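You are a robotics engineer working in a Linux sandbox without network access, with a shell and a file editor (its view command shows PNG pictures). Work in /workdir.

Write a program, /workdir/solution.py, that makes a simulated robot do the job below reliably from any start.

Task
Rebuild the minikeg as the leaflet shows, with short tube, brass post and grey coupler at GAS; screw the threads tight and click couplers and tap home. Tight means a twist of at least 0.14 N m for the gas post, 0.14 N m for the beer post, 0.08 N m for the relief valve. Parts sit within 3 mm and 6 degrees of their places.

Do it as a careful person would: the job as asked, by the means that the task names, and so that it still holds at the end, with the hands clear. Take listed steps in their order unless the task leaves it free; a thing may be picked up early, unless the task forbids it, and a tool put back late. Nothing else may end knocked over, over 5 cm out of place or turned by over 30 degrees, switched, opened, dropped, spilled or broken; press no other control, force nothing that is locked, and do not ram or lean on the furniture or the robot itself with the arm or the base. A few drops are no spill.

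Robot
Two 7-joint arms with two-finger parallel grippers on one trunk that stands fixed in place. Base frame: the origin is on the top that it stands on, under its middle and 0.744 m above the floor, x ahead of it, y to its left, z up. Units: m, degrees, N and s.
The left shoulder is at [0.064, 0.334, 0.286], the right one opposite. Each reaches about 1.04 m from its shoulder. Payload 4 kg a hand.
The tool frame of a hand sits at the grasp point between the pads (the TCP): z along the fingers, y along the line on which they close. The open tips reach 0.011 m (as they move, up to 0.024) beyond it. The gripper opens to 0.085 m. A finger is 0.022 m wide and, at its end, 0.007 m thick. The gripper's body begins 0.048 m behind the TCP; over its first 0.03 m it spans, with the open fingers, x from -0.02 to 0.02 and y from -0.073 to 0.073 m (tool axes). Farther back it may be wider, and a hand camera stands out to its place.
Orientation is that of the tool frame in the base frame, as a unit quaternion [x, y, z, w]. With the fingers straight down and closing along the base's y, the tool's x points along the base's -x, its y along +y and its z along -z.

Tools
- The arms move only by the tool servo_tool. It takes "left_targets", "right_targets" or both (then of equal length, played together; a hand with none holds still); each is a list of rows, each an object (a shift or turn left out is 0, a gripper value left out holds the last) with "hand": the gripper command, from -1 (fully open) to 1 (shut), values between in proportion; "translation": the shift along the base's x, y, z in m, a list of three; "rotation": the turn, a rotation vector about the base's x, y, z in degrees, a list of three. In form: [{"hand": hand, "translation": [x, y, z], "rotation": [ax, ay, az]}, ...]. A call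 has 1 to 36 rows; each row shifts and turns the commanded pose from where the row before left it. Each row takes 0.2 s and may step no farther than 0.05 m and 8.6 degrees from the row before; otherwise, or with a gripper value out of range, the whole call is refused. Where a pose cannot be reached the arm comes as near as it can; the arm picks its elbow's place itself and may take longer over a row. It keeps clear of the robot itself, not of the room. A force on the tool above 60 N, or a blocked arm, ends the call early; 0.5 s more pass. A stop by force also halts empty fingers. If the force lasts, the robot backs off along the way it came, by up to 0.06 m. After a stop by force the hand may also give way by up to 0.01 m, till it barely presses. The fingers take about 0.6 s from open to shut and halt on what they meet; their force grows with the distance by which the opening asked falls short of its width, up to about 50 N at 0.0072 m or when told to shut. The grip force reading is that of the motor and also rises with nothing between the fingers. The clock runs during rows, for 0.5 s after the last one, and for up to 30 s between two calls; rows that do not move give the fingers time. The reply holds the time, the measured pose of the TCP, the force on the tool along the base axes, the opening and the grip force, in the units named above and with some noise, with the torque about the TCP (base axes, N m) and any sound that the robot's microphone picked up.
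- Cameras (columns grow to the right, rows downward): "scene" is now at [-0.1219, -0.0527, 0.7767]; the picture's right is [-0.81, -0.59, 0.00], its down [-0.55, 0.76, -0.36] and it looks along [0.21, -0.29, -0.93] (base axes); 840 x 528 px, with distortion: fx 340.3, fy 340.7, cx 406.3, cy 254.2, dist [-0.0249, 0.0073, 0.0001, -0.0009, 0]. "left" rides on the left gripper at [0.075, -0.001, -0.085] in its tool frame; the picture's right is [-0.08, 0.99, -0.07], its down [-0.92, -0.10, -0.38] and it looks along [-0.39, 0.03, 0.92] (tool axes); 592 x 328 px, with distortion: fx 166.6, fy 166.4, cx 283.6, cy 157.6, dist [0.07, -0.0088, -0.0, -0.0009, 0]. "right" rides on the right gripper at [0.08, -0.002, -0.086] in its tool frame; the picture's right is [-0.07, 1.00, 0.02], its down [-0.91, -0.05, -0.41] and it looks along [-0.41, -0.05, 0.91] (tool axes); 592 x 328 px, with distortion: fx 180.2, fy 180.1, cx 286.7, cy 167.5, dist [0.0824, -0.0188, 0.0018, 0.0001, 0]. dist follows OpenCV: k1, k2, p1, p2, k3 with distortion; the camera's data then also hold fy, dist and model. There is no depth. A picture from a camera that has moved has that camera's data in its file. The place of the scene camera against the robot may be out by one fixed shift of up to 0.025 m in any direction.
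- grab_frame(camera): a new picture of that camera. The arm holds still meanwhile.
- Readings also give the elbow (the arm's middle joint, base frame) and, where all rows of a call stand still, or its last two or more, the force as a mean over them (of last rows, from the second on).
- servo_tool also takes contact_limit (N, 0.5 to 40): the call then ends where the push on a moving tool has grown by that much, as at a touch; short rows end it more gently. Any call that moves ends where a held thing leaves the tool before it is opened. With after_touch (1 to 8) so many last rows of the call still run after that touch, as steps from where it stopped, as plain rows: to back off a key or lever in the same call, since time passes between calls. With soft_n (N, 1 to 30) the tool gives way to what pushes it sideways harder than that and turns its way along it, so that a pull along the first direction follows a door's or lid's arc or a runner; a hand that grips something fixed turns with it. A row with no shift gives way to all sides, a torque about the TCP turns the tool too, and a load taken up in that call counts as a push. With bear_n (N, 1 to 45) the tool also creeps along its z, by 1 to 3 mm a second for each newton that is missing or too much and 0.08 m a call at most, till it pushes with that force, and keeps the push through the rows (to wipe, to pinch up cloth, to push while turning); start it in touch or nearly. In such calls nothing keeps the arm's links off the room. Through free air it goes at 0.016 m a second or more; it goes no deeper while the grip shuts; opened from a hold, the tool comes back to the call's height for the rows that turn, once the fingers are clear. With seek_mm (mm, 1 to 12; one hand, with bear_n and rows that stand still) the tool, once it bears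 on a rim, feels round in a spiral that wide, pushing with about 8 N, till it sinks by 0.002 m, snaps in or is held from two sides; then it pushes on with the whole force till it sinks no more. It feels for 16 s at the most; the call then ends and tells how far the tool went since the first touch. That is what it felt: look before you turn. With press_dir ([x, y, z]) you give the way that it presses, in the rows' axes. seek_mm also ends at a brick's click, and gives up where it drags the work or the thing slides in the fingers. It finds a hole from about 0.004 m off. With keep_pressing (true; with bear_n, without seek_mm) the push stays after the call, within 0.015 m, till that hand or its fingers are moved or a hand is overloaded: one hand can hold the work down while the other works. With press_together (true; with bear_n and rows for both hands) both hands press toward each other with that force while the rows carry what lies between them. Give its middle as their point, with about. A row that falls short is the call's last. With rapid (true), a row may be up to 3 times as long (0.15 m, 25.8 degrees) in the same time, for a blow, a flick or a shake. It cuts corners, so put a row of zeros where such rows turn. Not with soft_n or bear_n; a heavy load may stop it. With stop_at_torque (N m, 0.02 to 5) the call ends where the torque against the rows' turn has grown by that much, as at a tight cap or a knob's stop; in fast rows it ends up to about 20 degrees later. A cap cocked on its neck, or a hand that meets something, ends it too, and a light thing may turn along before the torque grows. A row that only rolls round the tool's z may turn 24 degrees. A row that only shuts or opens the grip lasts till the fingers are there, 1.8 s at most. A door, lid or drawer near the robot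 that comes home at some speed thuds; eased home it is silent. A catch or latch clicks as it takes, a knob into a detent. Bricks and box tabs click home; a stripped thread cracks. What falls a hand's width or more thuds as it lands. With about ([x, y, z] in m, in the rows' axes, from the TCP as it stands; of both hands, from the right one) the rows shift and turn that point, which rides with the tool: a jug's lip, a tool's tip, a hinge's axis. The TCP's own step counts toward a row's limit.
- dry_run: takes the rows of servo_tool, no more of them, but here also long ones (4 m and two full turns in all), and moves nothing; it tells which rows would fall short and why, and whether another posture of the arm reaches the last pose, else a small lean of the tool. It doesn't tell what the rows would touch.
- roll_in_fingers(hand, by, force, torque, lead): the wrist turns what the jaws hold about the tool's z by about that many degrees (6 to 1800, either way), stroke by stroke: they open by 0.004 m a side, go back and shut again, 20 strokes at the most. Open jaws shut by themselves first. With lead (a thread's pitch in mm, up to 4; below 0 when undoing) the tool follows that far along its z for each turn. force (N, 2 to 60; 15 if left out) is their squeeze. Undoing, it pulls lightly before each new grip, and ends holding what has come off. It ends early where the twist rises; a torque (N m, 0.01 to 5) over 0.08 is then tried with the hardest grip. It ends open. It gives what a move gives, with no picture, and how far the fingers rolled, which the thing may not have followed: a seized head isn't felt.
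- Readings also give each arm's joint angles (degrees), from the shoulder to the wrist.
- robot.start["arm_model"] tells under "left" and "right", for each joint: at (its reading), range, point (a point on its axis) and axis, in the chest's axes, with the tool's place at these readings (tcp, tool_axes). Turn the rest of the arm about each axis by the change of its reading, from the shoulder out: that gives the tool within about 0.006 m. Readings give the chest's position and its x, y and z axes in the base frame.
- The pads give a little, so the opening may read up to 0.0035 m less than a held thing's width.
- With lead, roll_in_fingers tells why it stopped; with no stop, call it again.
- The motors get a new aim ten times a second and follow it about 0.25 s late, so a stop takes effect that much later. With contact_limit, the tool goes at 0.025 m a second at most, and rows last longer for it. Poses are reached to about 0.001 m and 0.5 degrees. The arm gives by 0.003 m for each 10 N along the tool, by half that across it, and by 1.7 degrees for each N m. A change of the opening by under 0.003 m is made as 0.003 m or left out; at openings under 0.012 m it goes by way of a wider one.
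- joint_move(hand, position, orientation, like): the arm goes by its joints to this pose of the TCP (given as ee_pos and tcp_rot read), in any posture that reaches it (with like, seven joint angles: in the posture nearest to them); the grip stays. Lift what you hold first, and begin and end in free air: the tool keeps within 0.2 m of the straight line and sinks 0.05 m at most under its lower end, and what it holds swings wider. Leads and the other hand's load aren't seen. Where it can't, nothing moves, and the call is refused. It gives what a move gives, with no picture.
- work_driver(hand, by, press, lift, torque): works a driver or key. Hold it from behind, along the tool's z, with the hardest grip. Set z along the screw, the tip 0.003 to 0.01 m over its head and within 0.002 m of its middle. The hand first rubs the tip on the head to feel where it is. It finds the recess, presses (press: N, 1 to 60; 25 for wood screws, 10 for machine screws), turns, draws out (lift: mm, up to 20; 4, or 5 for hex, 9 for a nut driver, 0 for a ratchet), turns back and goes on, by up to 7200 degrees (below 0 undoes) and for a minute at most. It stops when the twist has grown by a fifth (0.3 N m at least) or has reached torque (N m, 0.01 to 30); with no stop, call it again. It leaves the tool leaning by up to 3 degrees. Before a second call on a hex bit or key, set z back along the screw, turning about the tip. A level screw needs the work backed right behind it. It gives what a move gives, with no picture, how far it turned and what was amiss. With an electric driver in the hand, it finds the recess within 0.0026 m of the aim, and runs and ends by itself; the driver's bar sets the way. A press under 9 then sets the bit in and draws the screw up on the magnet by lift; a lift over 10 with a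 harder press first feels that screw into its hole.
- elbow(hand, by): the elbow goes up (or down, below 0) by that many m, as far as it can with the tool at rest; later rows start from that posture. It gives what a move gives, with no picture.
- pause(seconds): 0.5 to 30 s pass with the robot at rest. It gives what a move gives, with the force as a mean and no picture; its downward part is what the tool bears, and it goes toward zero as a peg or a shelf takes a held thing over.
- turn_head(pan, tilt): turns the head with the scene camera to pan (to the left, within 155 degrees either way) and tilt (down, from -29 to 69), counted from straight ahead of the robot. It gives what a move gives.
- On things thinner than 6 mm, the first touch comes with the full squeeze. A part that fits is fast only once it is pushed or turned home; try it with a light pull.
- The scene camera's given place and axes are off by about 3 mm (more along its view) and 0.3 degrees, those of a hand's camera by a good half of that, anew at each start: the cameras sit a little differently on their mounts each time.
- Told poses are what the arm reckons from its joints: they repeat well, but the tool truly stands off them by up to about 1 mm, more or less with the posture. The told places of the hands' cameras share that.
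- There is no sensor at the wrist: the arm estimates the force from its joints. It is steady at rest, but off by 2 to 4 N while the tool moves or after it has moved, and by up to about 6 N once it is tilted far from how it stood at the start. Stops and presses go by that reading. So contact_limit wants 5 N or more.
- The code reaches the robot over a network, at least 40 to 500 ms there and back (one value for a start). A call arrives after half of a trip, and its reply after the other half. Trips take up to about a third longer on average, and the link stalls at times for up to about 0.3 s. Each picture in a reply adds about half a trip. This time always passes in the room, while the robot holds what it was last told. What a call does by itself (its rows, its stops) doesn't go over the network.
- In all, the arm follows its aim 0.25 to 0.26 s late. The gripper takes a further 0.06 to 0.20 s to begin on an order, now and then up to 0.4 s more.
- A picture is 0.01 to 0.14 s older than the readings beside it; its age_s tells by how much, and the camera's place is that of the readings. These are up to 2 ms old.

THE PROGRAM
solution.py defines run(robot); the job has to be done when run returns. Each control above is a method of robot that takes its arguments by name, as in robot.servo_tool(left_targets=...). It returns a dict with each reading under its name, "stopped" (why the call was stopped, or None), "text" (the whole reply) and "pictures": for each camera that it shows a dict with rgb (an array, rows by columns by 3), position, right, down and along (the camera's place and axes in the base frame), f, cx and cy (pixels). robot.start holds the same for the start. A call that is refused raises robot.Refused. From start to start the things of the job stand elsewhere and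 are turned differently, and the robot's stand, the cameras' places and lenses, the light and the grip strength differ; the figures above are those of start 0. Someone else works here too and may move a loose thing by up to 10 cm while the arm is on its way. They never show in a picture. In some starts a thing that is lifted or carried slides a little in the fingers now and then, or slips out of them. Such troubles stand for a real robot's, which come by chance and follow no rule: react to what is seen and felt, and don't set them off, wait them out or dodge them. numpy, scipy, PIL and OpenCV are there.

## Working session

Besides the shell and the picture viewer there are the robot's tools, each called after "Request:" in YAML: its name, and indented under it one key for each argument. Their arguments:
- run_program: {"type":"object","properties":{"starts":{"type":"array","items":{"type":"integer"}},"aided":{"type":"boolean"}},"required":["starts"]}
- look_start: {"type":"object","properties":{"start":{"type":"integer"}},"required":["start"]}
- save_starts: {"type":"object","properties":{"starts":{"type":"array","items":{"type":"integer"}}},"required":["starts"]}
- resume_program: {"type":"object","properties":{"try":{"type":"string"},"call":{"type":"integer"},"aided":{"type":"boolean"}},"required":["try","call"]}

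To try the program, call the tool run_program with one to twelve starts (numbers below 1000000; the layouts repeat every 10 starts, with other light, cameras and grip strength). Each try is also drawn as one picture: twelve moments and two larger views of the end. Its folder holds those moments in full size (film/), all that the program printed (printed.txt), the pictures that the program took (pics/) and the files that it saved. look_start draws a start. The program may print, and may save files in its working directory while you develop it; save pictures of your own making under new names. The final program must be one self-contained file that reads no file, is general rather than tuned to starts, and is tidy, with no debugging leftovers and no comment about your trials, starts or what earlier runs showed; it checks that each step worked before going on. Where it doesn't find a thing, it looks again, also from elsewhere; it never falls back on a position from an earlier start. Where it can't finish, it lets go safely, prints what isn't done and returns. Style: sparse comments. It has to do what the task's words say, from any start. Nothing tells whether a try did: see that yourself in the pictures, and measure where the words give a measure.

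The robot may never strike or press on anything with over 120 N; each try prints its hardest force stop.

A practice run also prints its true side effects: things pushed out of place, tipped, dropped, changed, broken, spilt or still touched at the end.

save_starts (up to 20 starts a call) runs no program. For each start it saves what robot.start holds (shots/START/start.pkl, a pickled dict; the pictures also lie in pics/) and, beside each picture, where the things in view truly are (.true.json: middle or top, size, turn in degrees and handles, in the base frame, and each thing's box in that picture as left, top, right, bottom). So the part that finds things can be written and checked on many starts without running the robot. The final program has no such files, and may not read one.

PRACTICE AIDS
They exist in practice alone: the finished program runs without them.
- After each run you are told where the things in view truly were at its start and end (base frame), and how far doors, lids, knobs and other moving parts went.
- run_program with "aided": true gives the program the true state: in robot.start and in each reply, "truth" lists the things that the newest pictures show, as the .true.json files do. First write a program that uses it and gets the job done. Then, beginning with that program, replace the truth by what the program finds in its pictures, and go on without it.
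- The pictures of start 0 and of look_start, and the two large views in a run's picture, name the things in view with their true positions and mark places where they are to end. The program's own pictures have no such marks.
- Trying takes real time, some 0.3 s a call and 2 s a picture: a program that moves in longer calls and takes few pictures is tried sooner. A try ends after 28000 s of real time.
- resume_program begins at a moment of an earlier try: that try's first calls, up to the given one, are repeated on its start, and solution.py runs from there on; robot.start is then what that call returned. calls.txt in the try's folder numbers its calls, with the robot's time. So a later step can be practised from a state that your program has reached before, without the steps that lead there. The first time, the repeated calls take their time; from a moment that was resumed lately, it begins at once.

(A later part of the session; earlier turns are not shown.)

```bash
cd /workdir && cat src/70_handling.py
```

```text
# ---------------------------------------------------------------- taking hold of parts

# Where a part is gripped: height along its axis, width there, and how far the fingertips may reach past that point (mm).
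STANDING_GRIP = {'relief valve': (18, 20, 6), 'short tube': (43.3, 16, 4), 'long tube': (126.3, 16, 4), 'poppet': (31, 5.8, 8),
                 'gas post': (15, 26, 9), 'beer post': (15, 26, 9), 'gas coupler': (24, 28.8, 10), 'beer coupler': (24, 28.8, 10),
                 'tap': (28, 19.8, 8)}
LYING_GRIP = {'relief valve': (18, 20, 7), 'short tube': (27, 8.6, 5), 'long tube': (105, 8.6, 5), 'poppet': (19, 12, 6),
              'gas post': (16, 30, 7), 'beer post': (16, 30, 7), 'gas coupler': (14, 33, 6), 'beer coupler': (25, 28.8, 8),
              'tap': (56, 13, 5)}
SPARE_GRIPS = {'relief valve': [(18, 20, 2)], 'short tube': [(height, 8.6, 3) for height in (4, 14)],
               'long tube': [(height, 8.6, 5) for height in (12, 40, 64, 85)], 'poppet': [(11, 12, 3), (36, 5.8, 3)],
               'gas post': [(8, 30, 2), (43, 15.2, 3)], 'beer post': [(8, 30, 2), (43, 15.2, 3)],
               'gas coupler': [(8, 33, 2)], 'beer coupler': [(8, 33, 2), (32, 28.8, 2)], 'tap': [(4, 10, 5), (68, 14, 2)]}
SLIM, SPOUTED = ('short tube', 'long tube', 'poppet', 'tap'), ('gas coupler', 'tap')
PAD_HALF, SLACK, HOVER = 11 * MM, 14 * MM, 0.07


@dataclass
class Grip:
    """A way to hold a part: the part's pose in the tool's frame, its width between the pads, and the opening to come in with."""
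    kind: str
    T: np.ndarray
    width: float
    opening: float
    cost: float

    @property
    def slant(self):
        """Degrees between the hand and the part's axis; zero from straight above its top."""
        return degrees_between(self.T[:3, 2], -UP)

    def free_length(self):
        """How far the part's foot stands out below the fingertips."""
        return apply(inverse(self.T), [[x, 0, tip_reach(self.width)] for x in (-PAD_HALF, PAD_HALF)])[:, 2].min()

    def can_stand(self):
        """Whether the hand can stand the part on the table."""
        balls = hand_balls(self.opening)
        return self.kind not in ('long tube', 'tap') and (apply(inverse(self.T), balls[:, :3])[:, 2] - balls[:, 3]).min() > 2 * MM


def make_grips(part, options, slack, aside=0.0):
    """Grips from a band on the part, the direction of the hand's x, its lean and its cant, leaving out those too near the table.
    The band lies that far aside, toward the pads' lower corners."""
    found, floor = [], part.foot + part.buried
    for height, width, wanted, direction, lean, cant, cost in options:
        tool = from_above(apply(part.T, [0, 0, height * MM]), direction) @ spin('x', cant) @ spin('y', lean)
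        tool = tool @ pose([aside * np.sign(lean), 0, 0])
        dip = np.abs(tool[2, :2]) @ [PAD_HALF, (width * MM + slack) / 2 + 7 * MM] + 1.5 * MM * (width > 15)
        past = min(wanted * MM, (tool[2, 3] - floor - dip) / -tool[2, 2])
        if past > 1.4 * MM:
            held = inverse(tool @ pose([0, 0, past - tip_reach(width * MM)])) @ part.T
            found.append(Grip(part.kind, held, width * MM, width * MM + slack, cost + 2 * (1 - past / (wanted * MM))))
    return found


def grips(part, slack):
    """The ways to grip a resting part across its axis."""
    kind, axis = part.kind, part.T[:3, 2]
    if part.lying:
        return make_grips(part, [(*LYING_GRIP[kind], heading(axis) + turn, lean, 0, 0) for turn in (0, 180) for lean in range(-40, 41, 10)], slack)
    (height, width, past), leans = STANDING_GRIP[kind], (0, 15, -15, 30, -30, 45, 60)
    if axis[2] < 0:
        height, width, past, leans = min(height, LENGTH[kind] / MM - 15), 8.6 if 'tube' in kind else width, 2, (60, 70)
    turns = (0, 180) if kind in SPOUTED else range(30, 390, 60 if kind in POSTS else 30)
    return make_grips(part, [(height, width, past + 5 * ('tube' in kind and not lean), heading(part.T[:3, 0]) + turn, lean, 0, abs(lean) / 40)
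                             for turn in turns for lean in leans], slack)


def awkward_grips(part):
    """Grips for a part that lies hemmed in: anywhere along it, with the hand canted or leaning far."""
    bands = [LYING_GRIP[part.kind], *SPARE_GRIPS[part.kind]] if part.lying else []
    options = [(*band, heading(part.T[:3, 2]) + turn, lean, cant, (band != bands[0]) + abs(cant) / 20 + abs(lean) / 60)
               for band in bands for turn in (0, 180) for lean in range(-60, 61, 15) for cant in range(-30, 31, 10)]
    return make_grips(part, options, SLACK / 2, 6 * MM)


def pokes():
    """Tool poses, upright or leaning, with the shut fingertips just over the origin."""
    turns = [spin('z', side) @ spin('y', lean) @ from_above(0, roll)
             for lean in (0, 15, 30, 50, 65) for side in range(0, 360, 30 if lean else 360) for roll in range(0, 360, 45)]
    return np.array([raised(T @ pose(-tip_reach(0) * UP), 2 * MM + np.abs(T[2, :2]) @ [PAD_HALF, 7 * MM]) for T in turns])


def laid_down(grip):
    """The part's orientation once the hand has tipped it on to its side."""
    axis = grip.T[:3, 2]
    lean = (np.degrees(np.arctan2(axis[2], axis[0])) + 90) % 180 - 90
    return from_above([0, 0, 0], 0) @ spin('y', lean) @ grip.T


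@dataclass
class Move:
    """A way to pick a part up, and the poses in which it may be set down; none if it goes to the keg."""
    way: Approach
    grip: Grip
    places: list = None


class Tactics:
    """Chooses the arm, the grip and, where needed, a place on the table to change the grip."""

    def __init__(self, planner):
        self.planner, self.arms, self.scene = planner, planner.arms, planner.scene
        self.misses = []

    def times_missed(self, goal):
        return sum(np.linalg.norm((goal - T)[:3, 3]) + 0.05 * np.linalg.norm((goal - T)[:3, :3]) < 0.012 for T in self.misses)

    def pickups(self, part, options, *skip):
        """Moves for the grips within reach, best first; a grip that has failed twice is left out."""
        tried = [(grip, self.times_missed(part.T @ inverse(grip.T))) for grip in options]
        moves, options = [], [replace(grip, cost=grip.cost + 3 * times) for grip, times in tried if times < 2]
        for opening in {grip.opening for grip in options}:
            alike = [grip for grip in options if grip.opening == opening]
            for arm in self.arms:
                ways = self.planner.approaches(arm, [part.T @ inverse(g.T) for g in alike], opening, HOVER, skip=[part, *skip])
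                moves += [Move(way, alike[way.index]) for way in ways]
        return sorted(moves, key=lambda move: move.way.cost + move.grip.cost)

    def holds(self, arm, grip, places, skip):
        return self.planner.approaches(arm, [T @ inverse(grip.T) for T in places], grip.opening, HOVER, grip, skip)

    def setdowns(self, arm, start, grip, places, skip=()):
        """Ways to set a part down from a posture; short carries well within the table's edges come first."""
        ways = []
        for way in self.holds(arm, grip, places, skip):
            path = arm.forward(np.linspace(start, way.hover, 6))[0][:, :3, 3]
            length = np.linalg.norm(np.diff(path, axis=0), axis=1).sum() + np.ptp(path[:, 2]) + 0.1 * np.abs(way.hover - start).max()
            ways.append(replace(way, cost=way.cost + 8 * length - 20 * self.scene.inside_table(path).clip(None, 0.2).mean()))
        return sorted(ways, key=lambda way: way.cost)

    def stroke(self, arm, posture, opening, seat):
        """Degrees, in whole flats of a hexagon, by which the hand is free to roll clockwise from a posture."""
        postures = posture + np.outer(np.radians(np.arange(0, 131, 10)), np.eye(7)[6]) * np.sign(arm.axes[6] @ arm.tool_axes[:, 2])
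        gaps = np.minimum(*self.planner.clearance(arm, postures, opening, None, self.scene.below(seat)))
        free = (gaps > 0) & (np.abs(postures[:, 6]) < arm.high[6] - 0.1)
        return max(np.cumprod(free).sum() - 2, 0) // 6 * 60

    def fittings(self, arm, grip, seat, part=None):
        """Ways to bring a held part to its seat."""
        if grip.slant > (95 if grip.kind in SLIM else 1) or abs(grip.T[1, 2]) > 0.3:
            return []
        lowest = max(seat.home, seat.rim + 1.5 - grip.free_length() / MM) if grip.kind in SLIM else seat.home
        if lowest > min(seat.rests + 35, seat.rim - 4):
            return []
        turns = [0] if grip.kind in SPOUTED and grip.slant < 1 else range(0, 360, 15)
        goals = [seat.at(self.scene, lowest, turn) @ inverse(grip.T) for turn in turns]
        ways, skip = [], self.scene.below(seat) + [part]
        for headroom in (30, 12):
            ways = ways or self.planner.approaches(arm, goals, grip.opening, (seat.clear + headroom - lowest) * MM, grip, skip)
        if grip.kind in TWISTS:
            strokes = [self.stroke(arm, way.posture, grip.opening, seat) for way in ways]
            ways = [replace(way, cost=way.cost + 240 / stroke) for way, stroke in zip(ways, strokes) if stroke]
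        return sorted(ways, key=lambda way: way.cost)

    def spots(self, part):
        """Clear places on the table: some near a part, and the roomiest of the others."""
        points = apply(self.scene.table, disc(0.7, 0.025))
        points = points[(self.scene.inside_table(points) > 0.08) & (points[:, 0] > 0.1)]
        points[:, 2] = self.scene.table_z
        things = self.scene.obstacles([part]) + MAST + [column(arm.base, 0.2, 0.3) for arm in self.arms]
        room = np.min([o.distance(points + 0.02 * UP) for o in things] + [self.scene.inside_table(points) - 0.03], axis=0)
        roomy = room > max(LENGTH[part.kind] / 2 + 0.02, 0.045)
        points, room = points[roomy], room[roomy]
        reach = np.array([flat_distance(points, arm.base) for arm in self.arms])
        worth, chosen = np.minimum(room, 0.1) - 0.15 * np.abs(reach - 0.45).mean(0), []
        for count, apart, nearness in ((6, 0.05, 0.6), (14, 0.09, 0.03)):
            for point in points[np.argsort(nearness * flat_distance(points, part.middle) - worth)]:
                if len(chosen) < count and all(flat_distance(point, other) > apart for other in chosen):
                    chosen.append(point)
        return chosen

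    def choose(self, part, seat):
        """The best next move for a part that has a clear path onward; narrow and awkward grips come last, or after misses."""
        tiers = [grips(part, SLACK), grips(part, SLACK / 2), awkward_grips(part)]
        first = sum(flat_distance(T[:3, 3], part.middle) < LENGTH[part.kind] for T in self.misses) // 2
        for options in tiers[first:] + tiers[:first]:
            moves = self.pickups(part, options)
            for scheme in (self.to_seat, self.to_stand, self.to_lie) if moves else ():
                for move, onward in islice(scheme(part, moves, seat), 6):
                    if any(len(self.planner.route(way.arm, move.way.hover, way.hover, move.grip.width, move.grip)) for way in onward[:3]):
                        return move
        return None

    def relief(self, things, centres, radii, shifts):
        """How much more room some balls would have among the things after each step of a push."""
        scene, track, lengths = self.scene, centres + shifts[:, None], np.linalg.norm(shifts, axis=1)
        room = np.min([o.distance(track) for o in things] + [scene.inside_table(track) - 0.03], 0) - radii
        passable = np.cumprod(room.min(1) > min(room[0].min(), 4 * MM) - 2 * MM - 0.12 * lengths)
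        tall = [scene.keg[:3, 3]] + [arm.base for arm in self.arms]
        ease = room.clip(None, 0.05).mean(1) + 0.5 * sum(flat_distance(track.mean(1), spot).clip(None, 0.2) for spot in tall)
        return (ease - ease[0] - 0.1 * lengths) * passable

    def pushes(self, part):
        """Tool poses behind a part, each with its worth and the shift that pushes the part into the open."""
        balls, poses, found = part_balls(part.kind), pokes(), []
        centres, radii = apply(part.T, balls[:, :3]), balls[:, 3]
        things = self.scene.obstacles([part]) + MAST + [arm.plate for arm in self.arms]
        floor = max(part.foot, self.scene.table_z)
        lengths = np.linspace(0, 0.165 if floor < self.scene.table_z + 0.1 else 0.06, 12)
        for angle in np.arange(0, 360, 8) + self.planner.random.uniform(0, 8):
            frame = pose([*part.middle[:2], floor]) @ spin('z', angle)
            shifts, moved = np.outer(lengths, frame[:3, 0]), np.outer(np.maximum(lengths - 0.012, 0), frame[:3, 0])
            along, across, _ = apply(inverse(frame), centres).T
            for offset in (0, -7 * MM, 7 * MM, 0.85 * across.min(), 0.85 * across.max()):
                met = np.abs(across - offset) < radii + 0.013
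                gain = self.relief(things, centres[met], radii[met], moved)
                if gain.max() < 5 * MM:
                    continue
                starts = pose(apply(frame, [(along - radii)[met].min() - 0.017, offset, 0])) @ poses
                starts = starts[self.planner.hand_fits(starts, 0)]
                fits = self.planner.hand_fits(np.array([pose(shift) @ starts for shift in shifts]), 0, [part])
                found += [(gains.max() * (0.5 - start[2, 2]) / (abs(offset) + 0.03), start, shifts[gains.argmax()])
                          for start, gains in zip(starts, gain * np.cumprod(fits, 0).T) if gains.max() > 5 * MM]
        return sorted(found, key=lambda push: -push[0])

    def shoves(self, part):
        """Ways to set shut fingers behind a part, each with a different shift from there."""
        pushes, taken = [] if part.buried else self.pushes(part), []
        for first in range(0, len(pushes), 150):
            _, starts, shifts = zip(*pushes[first:first + 150])
            ways = [way for arm in self.arms for way in self.planner.approaches(arm, starts, 0, HOVER)]
            for way in sorted(ways, key=lambda w: w.cost + w.index / 50):
                arm, shift = way.arm, shifts[way.index]
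                if any(flat_distance(shift, other) < 0.025 for other in taken):
                    continue
                steps = [pose(share * shift) @ way.goal for share in np.linspace(0, 1, 7)]
                postures, valid = arm.solve(np.array(steps + [raised(steps[-1], HOVER)]), [way.posture] * 7 + [way.hover])
                clear = valid.all() and np.min(self.planner.clearance(arm, postures, 0, None, [part])) > 0
                if clear and len(self.planner.route(arm, arm.joints, way.hover, 0, None)):
                    taken.append(shift)
                    yield way, shift

    def shove(self, part):
        """A push for a part that lies hemmed in; if possible one after which it can be gripped."""
        others = []
        for way, shift in islice(self.shoves(part), 15):
            pushed = self.scene.pushed(part, shift - 0.01 * unit(shift))
            if self.pickups(pushed, grips(pushed, SLACK), part):
                return way, shift
            others.append((way, shift))
        if not others:
            raise Trouble('no way to pick it up')
        return others[0]

    def to_seat(self, part, moves, seat):
        """Moves that take the part straight to its seat, each with its ways there."""
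        def cost(move):
            camera_below = move.grip.T[0, 2] < -0.6
            return move.way.cost + move.grip.cost + (9 + move.grip.slant / 20) * (move.grip.slant > 1) + 4 * camera_below
        found = []
        for move in sorted(moves, key=cost):
            if sum(other.way.arm is move.way.arm for other, _ in found) < 3 and (ways := self.fittings(move.way.arm, move.grip, seat, part)):
                found.append((move, ways))
        return sorted(found, key=lambda option: cost(option[0]) + option[1][0].cost)

    def reachable(self, part, places, takers):
        """Those of the places from which one of the arms can take the part with its grip."""
        good = {way.index for arm, grip in takers for way in self.holds(arm, grip, places, [part])}
        return [places[i] for i in sorted(good)]

    def shortest(self, part, moves, count):
        """The first so many moves that can set the part down, each with its ways to do so; the least carrying first."""
        found = ((move, self.setdowns(move.way.arm, move.way.hover, move.grip, move.places, [part])) for move in moves)
        found = islice(((move, ways) for move, ways in found if ways), count)
        return sorted(found, key=lambda option: option[0].way.cost + option[0].grip.cost + option[1][0].cost)

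    def to_stand(self, part, moves, seat):
        """Moves that stand the part where a hand can take it straight to its seat."""
        moves = [move for move in moves if move.grip.can_stand()]
        upright = [grip for grip in grips(Part(part.kind, np.eye(4)), SLACK) if grip.slant < 1]
        takers = [(arm, grip) for arm in self.arms for grip in upright[::len(upright) // 2] if moves and self.fittings(arm, grip, seat)]
        places = self.reachable(part, [pose(spot) @ spin('z', turn) for spot in self.spots(part) for turn in range(0, 360, 30)], takers)
        return self.shortest(part, (replace(move, places=places) for move in moves), 10)

    def to_lie(self, part, moves, seat):
        """Moves that lay the part where a hand can take it with a better grip."""
        spots = self.spots(part)

        def places_for(move):
            lying = Part(part.kind, part.T if part.lying else laid_down(move.grip))
            lying = Part(part.kind, pose([*-lying.middle[:2], -lying.foot]) @ lying.T)
            places = [pose(spot) @ spin('z', turn) @ lying.T for spot in spots for turn in range(0, 360, 30)]
            places = [places[way.index] for way in self.holds(move.way.arm, move.grip, places, [part])]
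            return self.reachable(part, places, [(arm, grip) for arm in self.arms for grip in grips(lying, SLACK)
                                                 if places and (grip.can_stand() or self.fittings(arm, grip, seat))])
        return self.shortest(part, (replace(move, places=places_for(move)) for move in moves[:12]), 3)
```

```bash
cd /workdir && cat src/80_assembly.py src/90_run.py
```

```text
# ---------------------------------------------------------------- putting the keg together

PITCH, FIRM_PUSH = 1.5, 50
SPOUT, SPOUT_WIDTH = np.array([31, 0, 30]) * MM, 7 * MM


class Assembly:
    """Takes the parts to their seats, in the leaflet's order, and makes them fast."""

    def __init__(self, survey, tactics):
        self.survey, self.tactics = survey, tactics
        self.eyes, self.arms, self.scene = survey.eyes, survey.arms, survey.scene
        self.origin, self.first_sag = None, 0.0

    def complete(self):
        rounds, troubles = Counter(), Counter()
        while self.scene.empty_seats():
            seat = self.scene.empty_seats()[0]
            rounds[seat] += 1
            if rounds[seat] > 14 or max(troubles.values(), default=0) > 6:
                raise Impasse(f'the {seat.kind} could not be fitted')
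            try:
                self.advance(seat)
            except Trouble as trouble:
                print(f'Trouble with the {seat.kind}: {trouble}')
                troubles[seat, str(trouble)] += 1
                self.recover()
                with suppress(Trouble):
                    self.survey.audit()

    def advance(self, seat):
        """Fits a part, or moves it to where it can be gripped better."""
        self.survey.search()
        if seat in self.scene.fitted:
            return
        parts = [part for part in self.scene.loose if part.kind == seat.kind]
        if not parts:
            raise Impasse(f'the {seat.kind} is not in sight')
        for part in parts:
            if move := self.tactics.choose(part, seat):
                self.pick(part, move)
                return self.set_down(move.way.arm, move.places) if move.places else self.fit(move.way.arm, seat)
        self.push_clear(parts[0])

    def push_clear(self, part):
        try:
            way, shift = self.tactics.shove(part)
            way.arm.set_opening(0)
            if self.eyes.go([way]).arm.feel(way.goal):
                way.arm.feel(pose(shift) @ way.goal)
            way.arm.rise(HOVER)
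        finally:
            self.survey.doubt(part)
        self.survey.doubt(self.scene.pushed(part, shift))
        self.survey.look_at_keg(apply(self.scene.keg, KEG_TOP * UP), ())

    def recover(self):
        """Leaves both hands empty and clear of things."""
        for arm in self.arms:
            with suppress(Trouble):
                foot = apply(arm.tool, arm.load.T[:3, 3] if arm.load else np.zeros(3))
                if foot[2] < 0.3:
                    in_keg = arm.load and flat_distance(foot, self.scene.keg[:3, 3]) < KEG_RADIUS
                    arm.rise(max(0.05, 0.18 - foot[2] if in_keg else 0))
                if arm.load:
                    self.set_down(arm, [self.origin])
            with suppress(Trouble):
                if arm.load:
                    self.check_grip(arm)
                    arm.feel(raised(arm.aim, self.scene.table_z - arm.aim[2, 3]))
                    self.put_off(arm)

    def pick(self, part, move):
        """Takes a part up; the grip counts as missed until the fingers have closed on it."""
        arm, grip = move.way.arm, move.grip
        arm.set_opening(grip.opening)
        self.tactics.misses.append(move.way.goal)
        self.eyes.go([move.way])
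        self.survey.confirm(arm, part)
        goal = part.T @ inverse(grip.T)
        arm.settle(raised(goal, HOVER))
        if arrived := arm.feel(goal) and arm.miss(goal) < 4 * MM:
            arm.set_opening(0)
        if not arrived or not -5 * MM < arm.opening - grip.width < 3 * MM:
            self.survey.doubt(part)
            arm.set_opening(grip.opening)
            raise Trouble('the fingers did not close on it' if arrived else 'the hand did not get down to it')
        self.tactics.misses.pop()
        self.scene.loose.remove(part)
        arm.load, self.origin = grip, part.T
        self.first_sag = np.clip(self.survey.sag(arm), 0, 2 * MM)
        arm.rise(HOVER)

    def check_grip(self, arm):
        if arm.opening < 2 * MM:
            self.survey.lose(arm.tool[:3, 3])
            arm.load = None
            raise Trouble('it is no longer in the hand')

    def set_down(self, arm, places):
        self.check_grip(arm)
        way = self.eyes.go(self.tactics.setdowns(arm, arm.joints, arm.load, places))
        arm.feel(raised(way.goal, 6 * MM))
        self.put_off(arm)

    def put_off(self, arm):
        """Lets go of the held part on what is just below it."""
        arm.lower(0.016)
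        grip, arm.load = arm.load, None
        self.survey.doubt(Part(grip.kind, arm.tool @ grip.T))
        arm.set_opening(grip.opening)
        arm.rise(HOVER)

    def fit(self, arm, seat):
        scene, clicks = self.scene, arm.link.clicks
        if not any(self.insert(arm, seat, self.line_up(arm, seat)) for _ in range(2)):
            raise Trouble('it does not go in')
        grip, arm.load = arm.load, None
        if seat.kind in PUSH_FITS and grip.slant > 1:
            scene.loose.append(Part(seat.kind, self.homed(seat, arm.tool @ grip.T), SINKS[seat.kind]))
        else:
            if seat.kind in TWISTS:
                self.screw(arm, seat, grip)
            elif seat.kind in PUSH_FITS:
                self.press(arm, seat, grip, clicks)
            scene.fill(seat, self.homed(seat, arm.tool @ grip.T))
        arm.set_opening(grip.opening)
        arm.rise(HOVER)
        view = self.eyes.from_hand(arm, scene.table_z + 0.151)
        self.survey.sight_keg(view)
        self.survey.audit([view])
        if seat in scene.fitted and seat.kind in SPOUTED:
            self.align(seat)

    def homed(self, seat, T):
        """The pose of a part that is home in its seat, and turned as in T."""
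        return pose(seat.at(self.scene, seat.home)[:3, 3]) @ spin('z', heading(T[:3, 0]))

    def line_up(self, arm, seat):
        """Brings the held part over its seat; gives the lowest pose to which the hand can take it."""
        scene = self.scene
        for found_afresh in (False, True):
            way = self.eyes.go(self.tactics.fittings(arm, arm.load, seat))
            self.check_grip(arm)
            target = inverse(scene.keg) @ way.goal @ arm.load.T
            slid = self.survey.sag(arm) - self.first_sag
            if slid > 1.2 * MM:
                arm.load = replace(arm.load, T=arm.load.T @ pose(-slid * UP))
            if self.survey.sight_keg(self.eyes.from_hand(arm, scene.table_z + 0.151)) or found_afresh:
                return scene.keg @ target
            self.survey.follow_keg()

    def insert(self, arm, seat, target):
        """Lowers the held part into its seat, pecking round the deepest spot for the opening; tells whether it is in."""
        lowest = (target[2, 3] - self.scene.table_z) / MM
        floor, over, give = max(seat.rests, lowest), seat.rim + 4.5, 3 * MM if seat.kind in PUSH_FITS else LIGHT_GIVE
        # A post that takes its thread in a firm grip can jolt a loose poppet out of the other port.
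        let_go = seat.kind in POSTS and len(self.scene.unsecured()) > 1
        entry = 1.2 if let_go else min(seat.rim - floor, 9)

        def at(height, offset=0):
            return pose(offset + (height - lowest) * MM * UP) @ target @ inverse(arm.load.T)

        def foot():
            return ((arm.tool @ arm.load.T)[2, 3] - self.scene.table_z) / MM
        height, untried, best, deepest = seat.clear + 10, list(disc(4 * MM, 1.1 * MM)), np.zeros(3), np.inf
        for _ in range(21):
            offset = untried.pop(flat_distance(untried, best).argmin())
            arm.settle(at(height, offset))
            unhindered = arm.feel(at(over, offset)) and not arm.lower((over - seat.rim + entry) * MM, give)
            if let_go and unhindered:
                arm.set_opening(arm.load.width + 4.5 * MM)
                return arm.slide(at(floor, offset))
            if foot() < seat.rim - max(entry, 3.6) / 2:
                if foot() > floor + 8:
                    arm.feel(at(floor + 3, offset))
                arm.lower((foot() - lowest) * MM)
                return True
            if foot() < deepest - 0.3:
                best, deepest = offset, foot()
            height = max(foot() + 2, over)
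            arm.slide(at(height, offset))
        arm.settle(at(seat.clear + 10))
        return False

    def screw(self, arm, seat, grip):
        start, travel = arm.aim, seat.rests - seat.home
        stroke = max(int(self.tactics.stroke(arm, arm.joints, grip.opening, seat)), 60)
        for rolled in range(stroke, 3600, stroke):
            if stopped := arm.roll(stroke, TWISTS[seat.kind], PITCH):
                break
            arm.slide(raised(start, -min(PITCH * rolled / 360, travel - 1) * MM))
        if 'nothing' in stopped:
            self.survey.lose(start[:3, 3])
            raise Trouble('it has fallen off its thread')
        if 'twist' not in stopped or PITCH * rolled / 360 < travel - 3:
            raise Impasse(f'the {seat.kind} does not screw down tight')

    def press(self, arm, seat, grip, clicks):
        """Pushes a part till there is one more click than these: by the grip first, then with shut fingers on its top."""
        above = raised(arm.aim, LENGTH[seat.kind] - grip.free_length() + 0.01)
        for _ in range(3):
            bottom = arm.tool[2, 3] - 0.02
            while arm.link.clicks <= clicks and arm.force < FIRM_PUSH and arm.give < 0.04 and arm.tool[2, 3] > bottom:
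                arm.slide(raised(arm.aim, -1.5 * MM))
            arm.ease_off()
            arm.set_opening(grip.opening)
            if arm.link.clicks > clicks:
                return
            arm.settle(above)
            arm.set_opening(0)
        raise Impasse(f'the {seat.kind} does not click home')

    def align(self, seat):
        """Pinches a fitted part's spout between the pads, and turns it the way that the leaflet shows."""
        scene, error, opening = self.scene, 0, 0.04
        holds = [from_above(SPOUT, side) @ spin('y', lean) @ pose((5 * MM - tip_reach(SPOUT_WIDTH)) * UP)
                 for side in (0, 180) for lean in (0, 15, -15, 30, -30)]
        for _ in range(5):
            turns = np.linspace(0, error, 1 + int(abs(error) / 10))[::-1][:7]
            scene.fill(seat, seat.at(scene, seat.home, turns[0]))
            way = self.eyes.go(self.eyes.handiest(seat.at(scene, seat.home, turns[0]) @ holds, opening, 0.06))
            arm = way.arm
            arm.set_opening(opening)
            self.survey.sight_keg(self.eyes.from_hand(arm, scene.table_z + 0.151))
            path = [seat.at(scene, seat.home, turn) @ holds[way.index] for turn in turns]
            arm.settle(raised(path[0], 0.05))
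            if arm.feel(path[0]):
                arm.set_opening(0)
            pinched = abs(arm.opening - SPOUT_WIDTH) < 4 * MM
            turned = pinched and all(arm.slide(T, stop_at_torque=0.5) and arm.miss(T) < 5 * MM for T in path[1:])
            arm.set_opening(opening)
            arm.rise(0.06)
            if turned and turns[-1] == 0:
                return scene.fill(seat, seat.at(scene, seat.home))
            error = self.survey.spout_error(seat)
        print(f'The {seat.kind} may not point the right way')


def run(robot):
    link = Link(robot)
    arms, scene = [Arm(link, 'left'), Arm(link, 'right')], Scene()
    planner = Planner(arms, scene)
    survey = Survey(Eyes(link, arms, planner))
    assembly = Assembly(survey, Tactics(planner))
    try:
        survey.room()
        assembly.complete()
    except (Trouble, Impasse) as trouble:
        print(f'Stopped: {trouble}. Not fitted:', ', '.join(f'{seat.kind} ({seat.port})' for seat in scene.empty_seats()))
        with suppress(Impasse):
            assembly.recover()
    for arm in arms:
        with suppress(Trouble, Impasse):
            survey.eyes.park(arm)
```

```bash
cd /workdir && cat src/60_survey.py
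```

```text
# ---------------------------------------------------------------- looking round

BUSY = 1.15


@dataclass(eq=False)
class Site:
    """Where a part may be: within a radius of a spot, in a hole that deep, or in a seat; and how likely that is."""
    spot: np.ndarray
    radius: float
    promise: float
    depth: float = 0.0
    seat: Seat = None

    @property
    def wide(self):
        return self.radius > 0.1

    def obstacle(self, kinds):
        if self.wide:
            return column(self.spot, self.radius, 0.05)
        height = max(LENGTH[part.kind] - part.buried for part, _ in stances([*kinds, 'poppet'], self.spot, self.depth))
        return column(self.spot, max(self.radius, 0.045), height)


class Survey:
    """Finds the keg, the furniture and the parts, and finds them again when they have moved."""

    def __init__(self, eyes):
        self.eyes, self.arms, self.planner, self.scene = eyes, eyes.arms, eyes.planner, eyes.scene
        self.leads, self.barren, self.sweeps_left = [], [], 2

    def room(self):
        eyes, scene = self.eyes, self.scene
        behind = Obstacle(pose([-0.7, 0, 0]), np.array([0.5, 2, 2]))
        scene.unknown = [behind, column([0, 0, 0], 2, 0.26)]
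        for arm in self.arms:
            eyes.park(arm)
        overviews = [eyes.from_head(pan) for pan in (-50, 50, 0)]
        sightings = [find_keg(view, KEG, np.array([0.3, 0, 0]), (0.5, 0.9), 0.015) for view in overviews]
        share, rough = max(sightings, key=lambda sighting: sighting[0])
        for spot in np.array([[0.3, -0.3, 0], [0.3, 0, 0], [0.3, 0.3, 0], [0.3, -0.6, 0], [0.3, 0.6, 0]]):
            if share < 0.42:
                share, rough = find_keg(eyes.look(spot + KEG_TOP * UP, 0.3, 15), KEG, spot, (0.35, 0.35), 0.01)
        if share < 0.42:
            raise Impasse('the keg is not in sight')
        scene.keg = raised(rough, -rough[2, 3])
        scene.unknown = [behind] + [Obstacle(pose(scene.keg[:3, 3]) @ spin('z', turn) @ pose([1.2, 0, 0]), np.array([1, 2, 0.28]))
                                    for turn in range(0, 360, 90)]
        views = self.calibrate()
        for view, (share, T) in zip(overviews, sightings):
            view.T = pose((scene.keg - (T if share > 0.42 else rough))[:3, 3]) @ view.T
        for view in views + overviews:
            view.mask(scene.furniture(), scene.table_z)
        for _ in range(4):
            scene.table = find_table(views + overviews, scene, [arm.base for arm in self.arms])
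            share, leaflet = find_leaflet(views + overviews, scene)
            if share > 0.45:
                break
            views.append(eyes.look(scene.keg[:3, 3], 0.45, 25, unlike=views[-2:]))
        else:
            raise Impasse('the leaflet is not in sight')
        scene.leaflet = leaflet
        scene.unknown = [column([0, 0, scene.table_z], 2, 0.135)]
        views = eyes.sweep(scene.keg[:3, 3], 0.53, views, 12)
        scene.blocks = find_blocks(views, scene)
        self.leads = self.holes() + self.busy_sites(views, Site(scene.keg[:3, 3], 0.51, 0))
        self.search()

    def calibrate(self):
        """Fits the keg's pose and the true places of the hands' cameras to views from all round and to a touch."""
        scene, views, poses = self.scene, [], []
        for arm in self.arms:
            taken = []
            for slant in (15, 15, 35, 35):
                try:
                    taken.append(self.eyes.look(scene.keg[:3, 3] + 0.16 * UP, 0.18, slant, [arm], taken))
                except Trouble:
                    continue
                share, T = find_keg(taken[-1], KEG, scene.keg[:3, 3], (0.16, 0.16), 0.01)
                if share > 0.4:
                    views.append(taken[-1])
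                    poses.append(T)
        if len(views) < 3:
            raise Trouble('the hands do not see the keg')
        scene.keg = min(poses, key=lambda T: sum(np.abs(T - other).sum() for other in poses)).copy()
        scene.keg[:3, 3] = np.median([T[:3, 3] for T in poses], axis=0)

        def keg(x):
            return pose(x[:3]) @ scene.keg @ spin('z', x[3])

        def fix(x, arm):
            return pose(*x[4:].reshape(2, 2, 3)[self.arms.index(arm)])

        def adjust(height_spread):
            sights = [(v, KEG_PORTS, lambda x, v=v: v.tool @ inverse(v.tool @ fix(x, v.arm)) @ keg(x)) for v in views]
            return refine(sights, [0.005, 0.005, height_spread, 1] + [0.003] * 12, (6, 5, 4, 3, 2, 1.5, 1.2, 1.2))
        scene.keg = keg(adjust(0.01))
        felt = self.touch([apply(scene.keg, PORTS[name] + BOSS_TOP * MM * UP) for name in ('GAS', 'BEER')])
        if np.isinf(felt):
            raise Trouble('the keg is not where it was seen')
        scene.keg[2, 3] = felt - BOSS_TOP * MM
        x = adjust(0.1 * MM)
        scene.keg, scene.table_z = keg(x), keg(x)[2, 3]
        for view in views:
            view.arm.camera_fix = fix(x, view.arm)
            view.T = view.tool @ view.arm.camera_fix @ inverse(view.tool) @ view.T
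        return views

    def touch(self, tops):
        """Height felt with shut fingers about one of some points; minus infinity if nothing is there."""
        goals = [from_above(top + (tip_reach(0) + 7 * MM) * UP, a) for top in tops for a in range(0, 360, 30)]
        way = self.eyes.go(self.eyes.handiest(goals, WIDE, 0.025))
        arm = way.arm
        arm.set_opening(0)
        height = arm.tool[2, 3] - tip_reach(0) if arm.feel(way.goal) and arm.lower(15 * MM) else -np.inf
        arm.rise(0.035)
        arm.set_opening(WIDE)
        return height

    def needed(self):
        """The kinds of parts that must be lying about."""
        accounted = [*self.scene.fitted] + [arm.load for arm in self.arms if arm.load]
        return Counter(seat.kind for seat in STEPS) - Counter(thing.kind for thing in accounted)

    def missing(self):
        return list((self.needed() - Counter(part.kind for part in self.scene.loose)).elements())

    def note(self, part):
        """Adds a loose part; of too many alike, the least certain is dropped. Of two posts, the yellower is the brass one."""
        loose = self.scene.loose
        loose.append(part)
        kinds = POSTS if part.kind in POSTS else [part.kind]
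        alike = sorted((other for other in loose if other.kind in kinds), key=lambda other: (other.share < SURE, -other.evidence))
        if len(alike) > sum(self.needed()[kind] for kind in kinds):
            loose.remove(alike.pop())
        if len(alike) == len(kinds) == 2:
            for other, kind in zip(sorted(alike, key=lambda other: -other.yellow), POSTS):
                loose[loose.index(other)] = replace(other, kind=kind)

    def holes(self):
        return [Site(apply(block.T, [x, 0, block.half[2]]), 0.005, 2 if block.half[2] > 0.015 else 0.2, 2 * block.half[2] - 4 * MM)
                for block in self.scene.blocks if block.half[1] > block.half[2] for x in (-0.062, 0, 0.062)]

    def busy_sites(self, views, area):
        """The spots in an area that look as if a part lay there, and a few that might."""
        scene = self.scene
        known = [o for part in scene.loose if part.share > SURE for o in part.obstacles(5 * MM)]
        for view in views:
            view.mask(scene.furniture() + known, scene.table_z)
        spots = busy_spots(views, scene, scene.blocks + [arm.plate for arm in self.arms] + known)
        sites = [Site(spot, 0.028, min(score, BUSY)) for score, spot in spots if flat_distance(spot, area.spot) < area.radius + 0.04
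                 and not (area.promise and any(np.linalg.norm(spot - other) < 0.02 for other in self.barren))]
        return sites[:min(sum(site.promise == BUSY for site in sites), len(self.missing())) + 3]

    def perches(self):
        """Where a part may be other than on the table: in a hole, on a block or the keg, or in its seat."""
        scene = self.scene
        tops = [Site(apply(block.T, block.half * UP), 0.095, 0) for block in scene.blocks] + [Site(apply(scene.keg, KEG_TOP * UP), 0.085, 0)]
        return self.holes() + tops + [Site(seat.at(scene, seat.rests)[:3, 3], 0.004, 0, seat=seat) for seat in scene.empty_seats()[:1]]

    def lose(self, spot):
        """Notes that a part has gone astray near a spot."""
        for site in self.perches():
            apart = max(flat_distance(site.spot, spot) - site.radius, site.radius / 10)
            if apart < 0.03 + site.radius:
                self.leads.append(replace(site, promise=BUSY - 0.002 - apart))
        spot = np.array([*spot[:2], self.scene.table_z])
        self.leads += [Site(spot, 0.16, BUSY - 0.02), Site(spot, 0.32, 0.9)]

    def search(self):
        """Follows the leads, the likeliest first and the whole table last, till all parts are accounted for."""
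        scene = self.scene
        site = Site(scene.table[:3, 3], 0.8, 0)
        self.leads += [site] * (self.sweeps_left > 0)
        sought = self.missing()
        try:
            while self.leads:
                unsure = [part.kind for part in scene.loose if part.share < SURE and part.kind in sought]
                site = max(self.leads, key=lambda lead: lead.promise - 0.01 * flat_distance(lead.spot, site.spot))
                if not (kinds := self.missing() + unsure * int(site.promise > 0.95)):
                    break
                scene.unknown = [lead.obstacle(kinds) for lead in self.leads if lead.promise or len(self.leads) == 1]
                self.leads.remove(site)
                with suppress(Trouble):
                    self.follow(site, kinds)
        finally:
            self.leads, self.barren, scene.unknown = [], [], []

    def resurvey(self, site):
        """Pictures of the whole table, in which the blocks are found afresh."""
        scene, blocks = self.scene, self.scene.blocks
        self.sweeps_left -= 1
        scene.blocks, scene.unknown = [], scene.unknown + blocks
        try:
            views = self.eyes.sweep(site.spot, site.radius, least=10)
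            blocks = max(find_blocks(views, scene), blocks, key=len)
        finally:
            scene.blocks = blocks
        for view in views:
            view.mask(blocks, scene.table_z)
        self.leads += [replace(perch, promise=0.8) for perch in self.perches()]
        return views

    def follow(self, site, kinds):
        scene = self.scene
        if site.wide:
            views = self.eyes.sweep(site.spot, site.radius) if site.promise else self.resurvey(site)
            self.review(views)
            self.leads += self.busy_sites(views, site)
        elif site.seat and site.seat.home == site.seat.rests:
            scene.unknown = []
            if site.seat.kind in self.missing() and self.feels_seated(site.seat):
                scene.fill(site.seat, site.seat.at(scene, site.seat.home))
        elif site.radius > PERCH or all(o.distance(site.spot + 0.012 * UP) > 0.01 for part in scene.loose for o in part.obstacles()):
            if part := self.examine(site, kinds + [part.kind for part in scene.loose if not part.buried and site.promise == BUSY]):
                return self.note(part)
            self.barren.append(site.spot)
            if site.promise > BUSY and not site.depth:
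                self.lose(site.spot)
            elif site.promise == BUSY:
                self.leads.append(Site(site.spot, 0.16, BUSY - 0.02))

    def examine(self, site, kinds):
        """The part, of one of these kinds, that close-ups show at a site."""
        scene, on_table = self.scene, site.spot[2] < self.scene.table_z + MM
        options, views = stances(sorted(set(kinds)), site.spot, site.depth), []
        aim, distance = site.spot + (0.03 if site.depth else 0.015) * UP, max(0.145, 2 * site.radius)
        known = [o for part in scene.loose + scene.fitted_parts() * (not site.seat) for o in part.obstacles(2 * MM)]
        solid = known + scene.furniture() if on_table else known
        if site.seat:
            options = [(part, period) for part, period in options if part.kind == site.seat.kind and part.T[2, 2] > 0.9]
        elif on_table and 'long tube' in kinds:
            options += leanings(site.spot, solid + [arm.plate for arm in self.arms])

        def possible(part):
            borne = on_table or site.radius < PERCH or abs(scene.ground(part.middle)[2] - site.spot[2]) < 3 * MM
            return borne and all(o.distance(part.spine).min() > 0 for o in solid)
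        found = None
        for slant in (15, 35, 35, 15) if options else ():
            try:
                views.append(self.eyes.look(aim, distance, slant, unlike=views))
            except Trouble:
                break
            views[-1].mask(known, site.spot[2])
            for body in scene.bodies():
                views[-1].erase(*body)
            if len(views) < 2:
                continue
            if not (guesses := recognise(views, options, site.spot, site.radius, possible)):
                return None
            best = guesses[0]
            latest, length = support(views[-1:], best.solids, best.T)
            share = min(best.share, latest + 0.1 if length > 20 else SURE)
            found = best if share > FOUND and best.evidence > 35 else None
            if share < GONE or found and share > SURE and not best.sprawls and not in_doubt(guesses):
                break
            if best.sprawls or site.radius > PERCH:
                aim, distance = best.middle + 5 * MM * UP, max(0.145, 1.5 * LENGTH[best.kind])
        return by_its_ends(views, found) if found and found.sprawls else found

    def review(self, views):
        """Forgets the loose parts that the views show to be gone."""
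        for part in list(self.scene.loose):
            near = [view for view in views if view.shows(part.middle[None], 0.25)[0]]
            if near:
                T = best_shift(near, part.solids, part.T, disc(3 * MM, MM))[1]
                share, length = support(near, part.solids, T)
                if share < GONE and length > 60:
                    self.doubt(part)

    def doubt(self, part):
        """Has a part looked for afresh, beginning where it was thought to be."""
        if part in self.scene.loose:
            self.scene.loose.remove(part)
        hole = [site for site in self.holes() if flat_distance(site.spot, part.middle) < 0.01]
        self.leads.append(replace(hole[0], promise=2) if hole else Site(self.scene.ground(part.middle), 0.02, 2))

    def confirm(self, arm, part):
        """Corrects a loose part's pose by a picture from the hand that is about to take it."""
        view = self.eyes.from_hand(arm, part.middle[2])
        self.review([view])
        if part not in self.scene.loose:
            raise Trouble(f'the {part.kind} is no longer where it was')
        part.T = polish([view], replace(part, T=best_shift([view], part.solids, part.T, disc(3 * MM, 0.6 * MM))[1]), MM, 0.1 * MM).T

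    def sight_keg(self, view):
        """Corrects the keg's pose by a picture; tells whether that shows the keg's top about there."""
        scene, solids = self.scene, self.scene.keg_solids()
        rough = best_shift([view], solids, scene.keg, disc(5 * MM, MM))[1]
        T = fit_level([view], solids, rough, [2 * MM, 2 * MM, 0.01 * MM, 0.5], (3, 2, 1.5, 1.2))
        share, length = support([view], solids, T)
        if share < 0.4 or length < 90 or view.eye[2] < scene.table_z + KEG_TOP + 0.045:
            return False
        scene.keg = T
        return True

    def follow_keg(self):
        """Finds the keg afresh, with the hand that holds a part if one does."""
        scene, views = self.scene, []
        for _ in range(3):
            views.append(self.eyes.look(scene.keg[:3, 3] + 0.16 * UP, 0.25, 25, [arm for arm in self.arms if arm.load], views))
            share, T = find_keg(views[-1], scene.keg_solids(), scene.keg[:3, 3], (0.16, 0.16), 0.01 * MM)
            if share > 0.38:
                scene.keg = T
                return
        raise Trouble('the keg is not in sight')

    def look_at_keg(self, point, unlike):
        view = self.eyes.look(point, 0.17, 30, unlike=unlike)
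        if not self.sight_keg(view):
            self.follow_keg()
        return view

    def shows_seated(self, view, seat):
        """Whether a picture shows a poppet's stem at its seat, or a tube's flange over the dark hole of its boss."""
        if seat.kind == 'poppet':
            stem = SHAPES['poppet'][1:2]
            vote, T = best_shift([view], stem, seat.at(self.scene, seat.home), disc(1.6 * MM, 0.5 * MM))
            return view.shows(apply(T, stem[0].corners)).mean() > 0.45 and vote > 0.17 * support([view], stem, T)[1]
        mouth = disc(8 * MM, 0.7 * MM)
        points, radii = apply(seat.at(self.scene, BOSS_TOP), mouth), np.linalg.norm(mouth, axis=1)
        light = sample(view.rgb, view.project(points)).mean(1)
        return view.shows(points).all() and np.percentile(light[radii < 4.5 * MM], 75) > 0.7 * np.median(light[radii > 6 * MM])

    def feels_seated(self, seat):
        top = apply(seat.at(self.scene, seat.home), LENGTH[seat.kind] * UP)
        return abs(self.touch([top]) - top[2] - MM) < 2.5 * MM

    def is_seated(self, seat, views):
        """Whether an unsecured part is in its seat: by these pictures, else by closer ones, else by touch."""
        if any(self.shows_seated(view, seat) for view in views):
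            return True
        closer = []
        for _ in range(2):
            closer.append(self.look_at_keg(seat.at(self.scene, 170)[:3, 3], closer))
            if self.shows_seated(closer[-1], seat):
                return True
        return self.feels_seated(seat)

    def audit(self, views=()):
        for seat in self.scene.unsecured():
            if not self.is_seated(seat, views):
                print(f'The {seat.kind} is missing from the {seat.port} port')
                del self.scene.fitted[seat]
                self.lose(seat.at(self.scene, 0)[:3, 3])

    def spout_error(self, seat):
        """Degrees by which a fitted part is turned from its place."""
        views = []
        for _ in range(2):
            views.append(self.look_at_keg(seat.at(self.scene, seat.home + 30)[:3, 3], views))
        part = Part(seat.kind, seat.at(self.scene, seat.home))
        part = turned_tries(views, part, part.middle, range(0, 360, 4), disc(2 * MM, 0.7 * MM))[0][1]
        return heading((inverse(seat.at(self.scene, 0)) @ part.T)[:3, 0])

    def sag(self, arm):
        """How much farther out along its axis than thought the hand's camera shows what the hand holds."""
        view, T = View(self.eyes.picture(arm.name)), arm.tool @ inverse(arm.camera_fix) @ arm.load.T
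        half, tip = arm.opening / 2 / MM, tip_reach(arm.opening) / MM
        pads = [box([-11, y - 4, tip - 45], [11, y + 4, tip], place=inverse(arm.load.T), weight=0) for y in (-half - 4, half + 4)]
        solids = SHAPES[arm.load.kind] + pads
        rough = best_shift([view], solids, T, np.outer(np.arange(-4, 12, 0.4) * MM, -T[:3, 2]))[1]
        fine = refine([(view, solids, lambda x: rough @ pose(x * UP))], [MM], (2, 1.5, 1.2))[0]
        return -(inverse(T) @ rough)[2, 3] - fine
```

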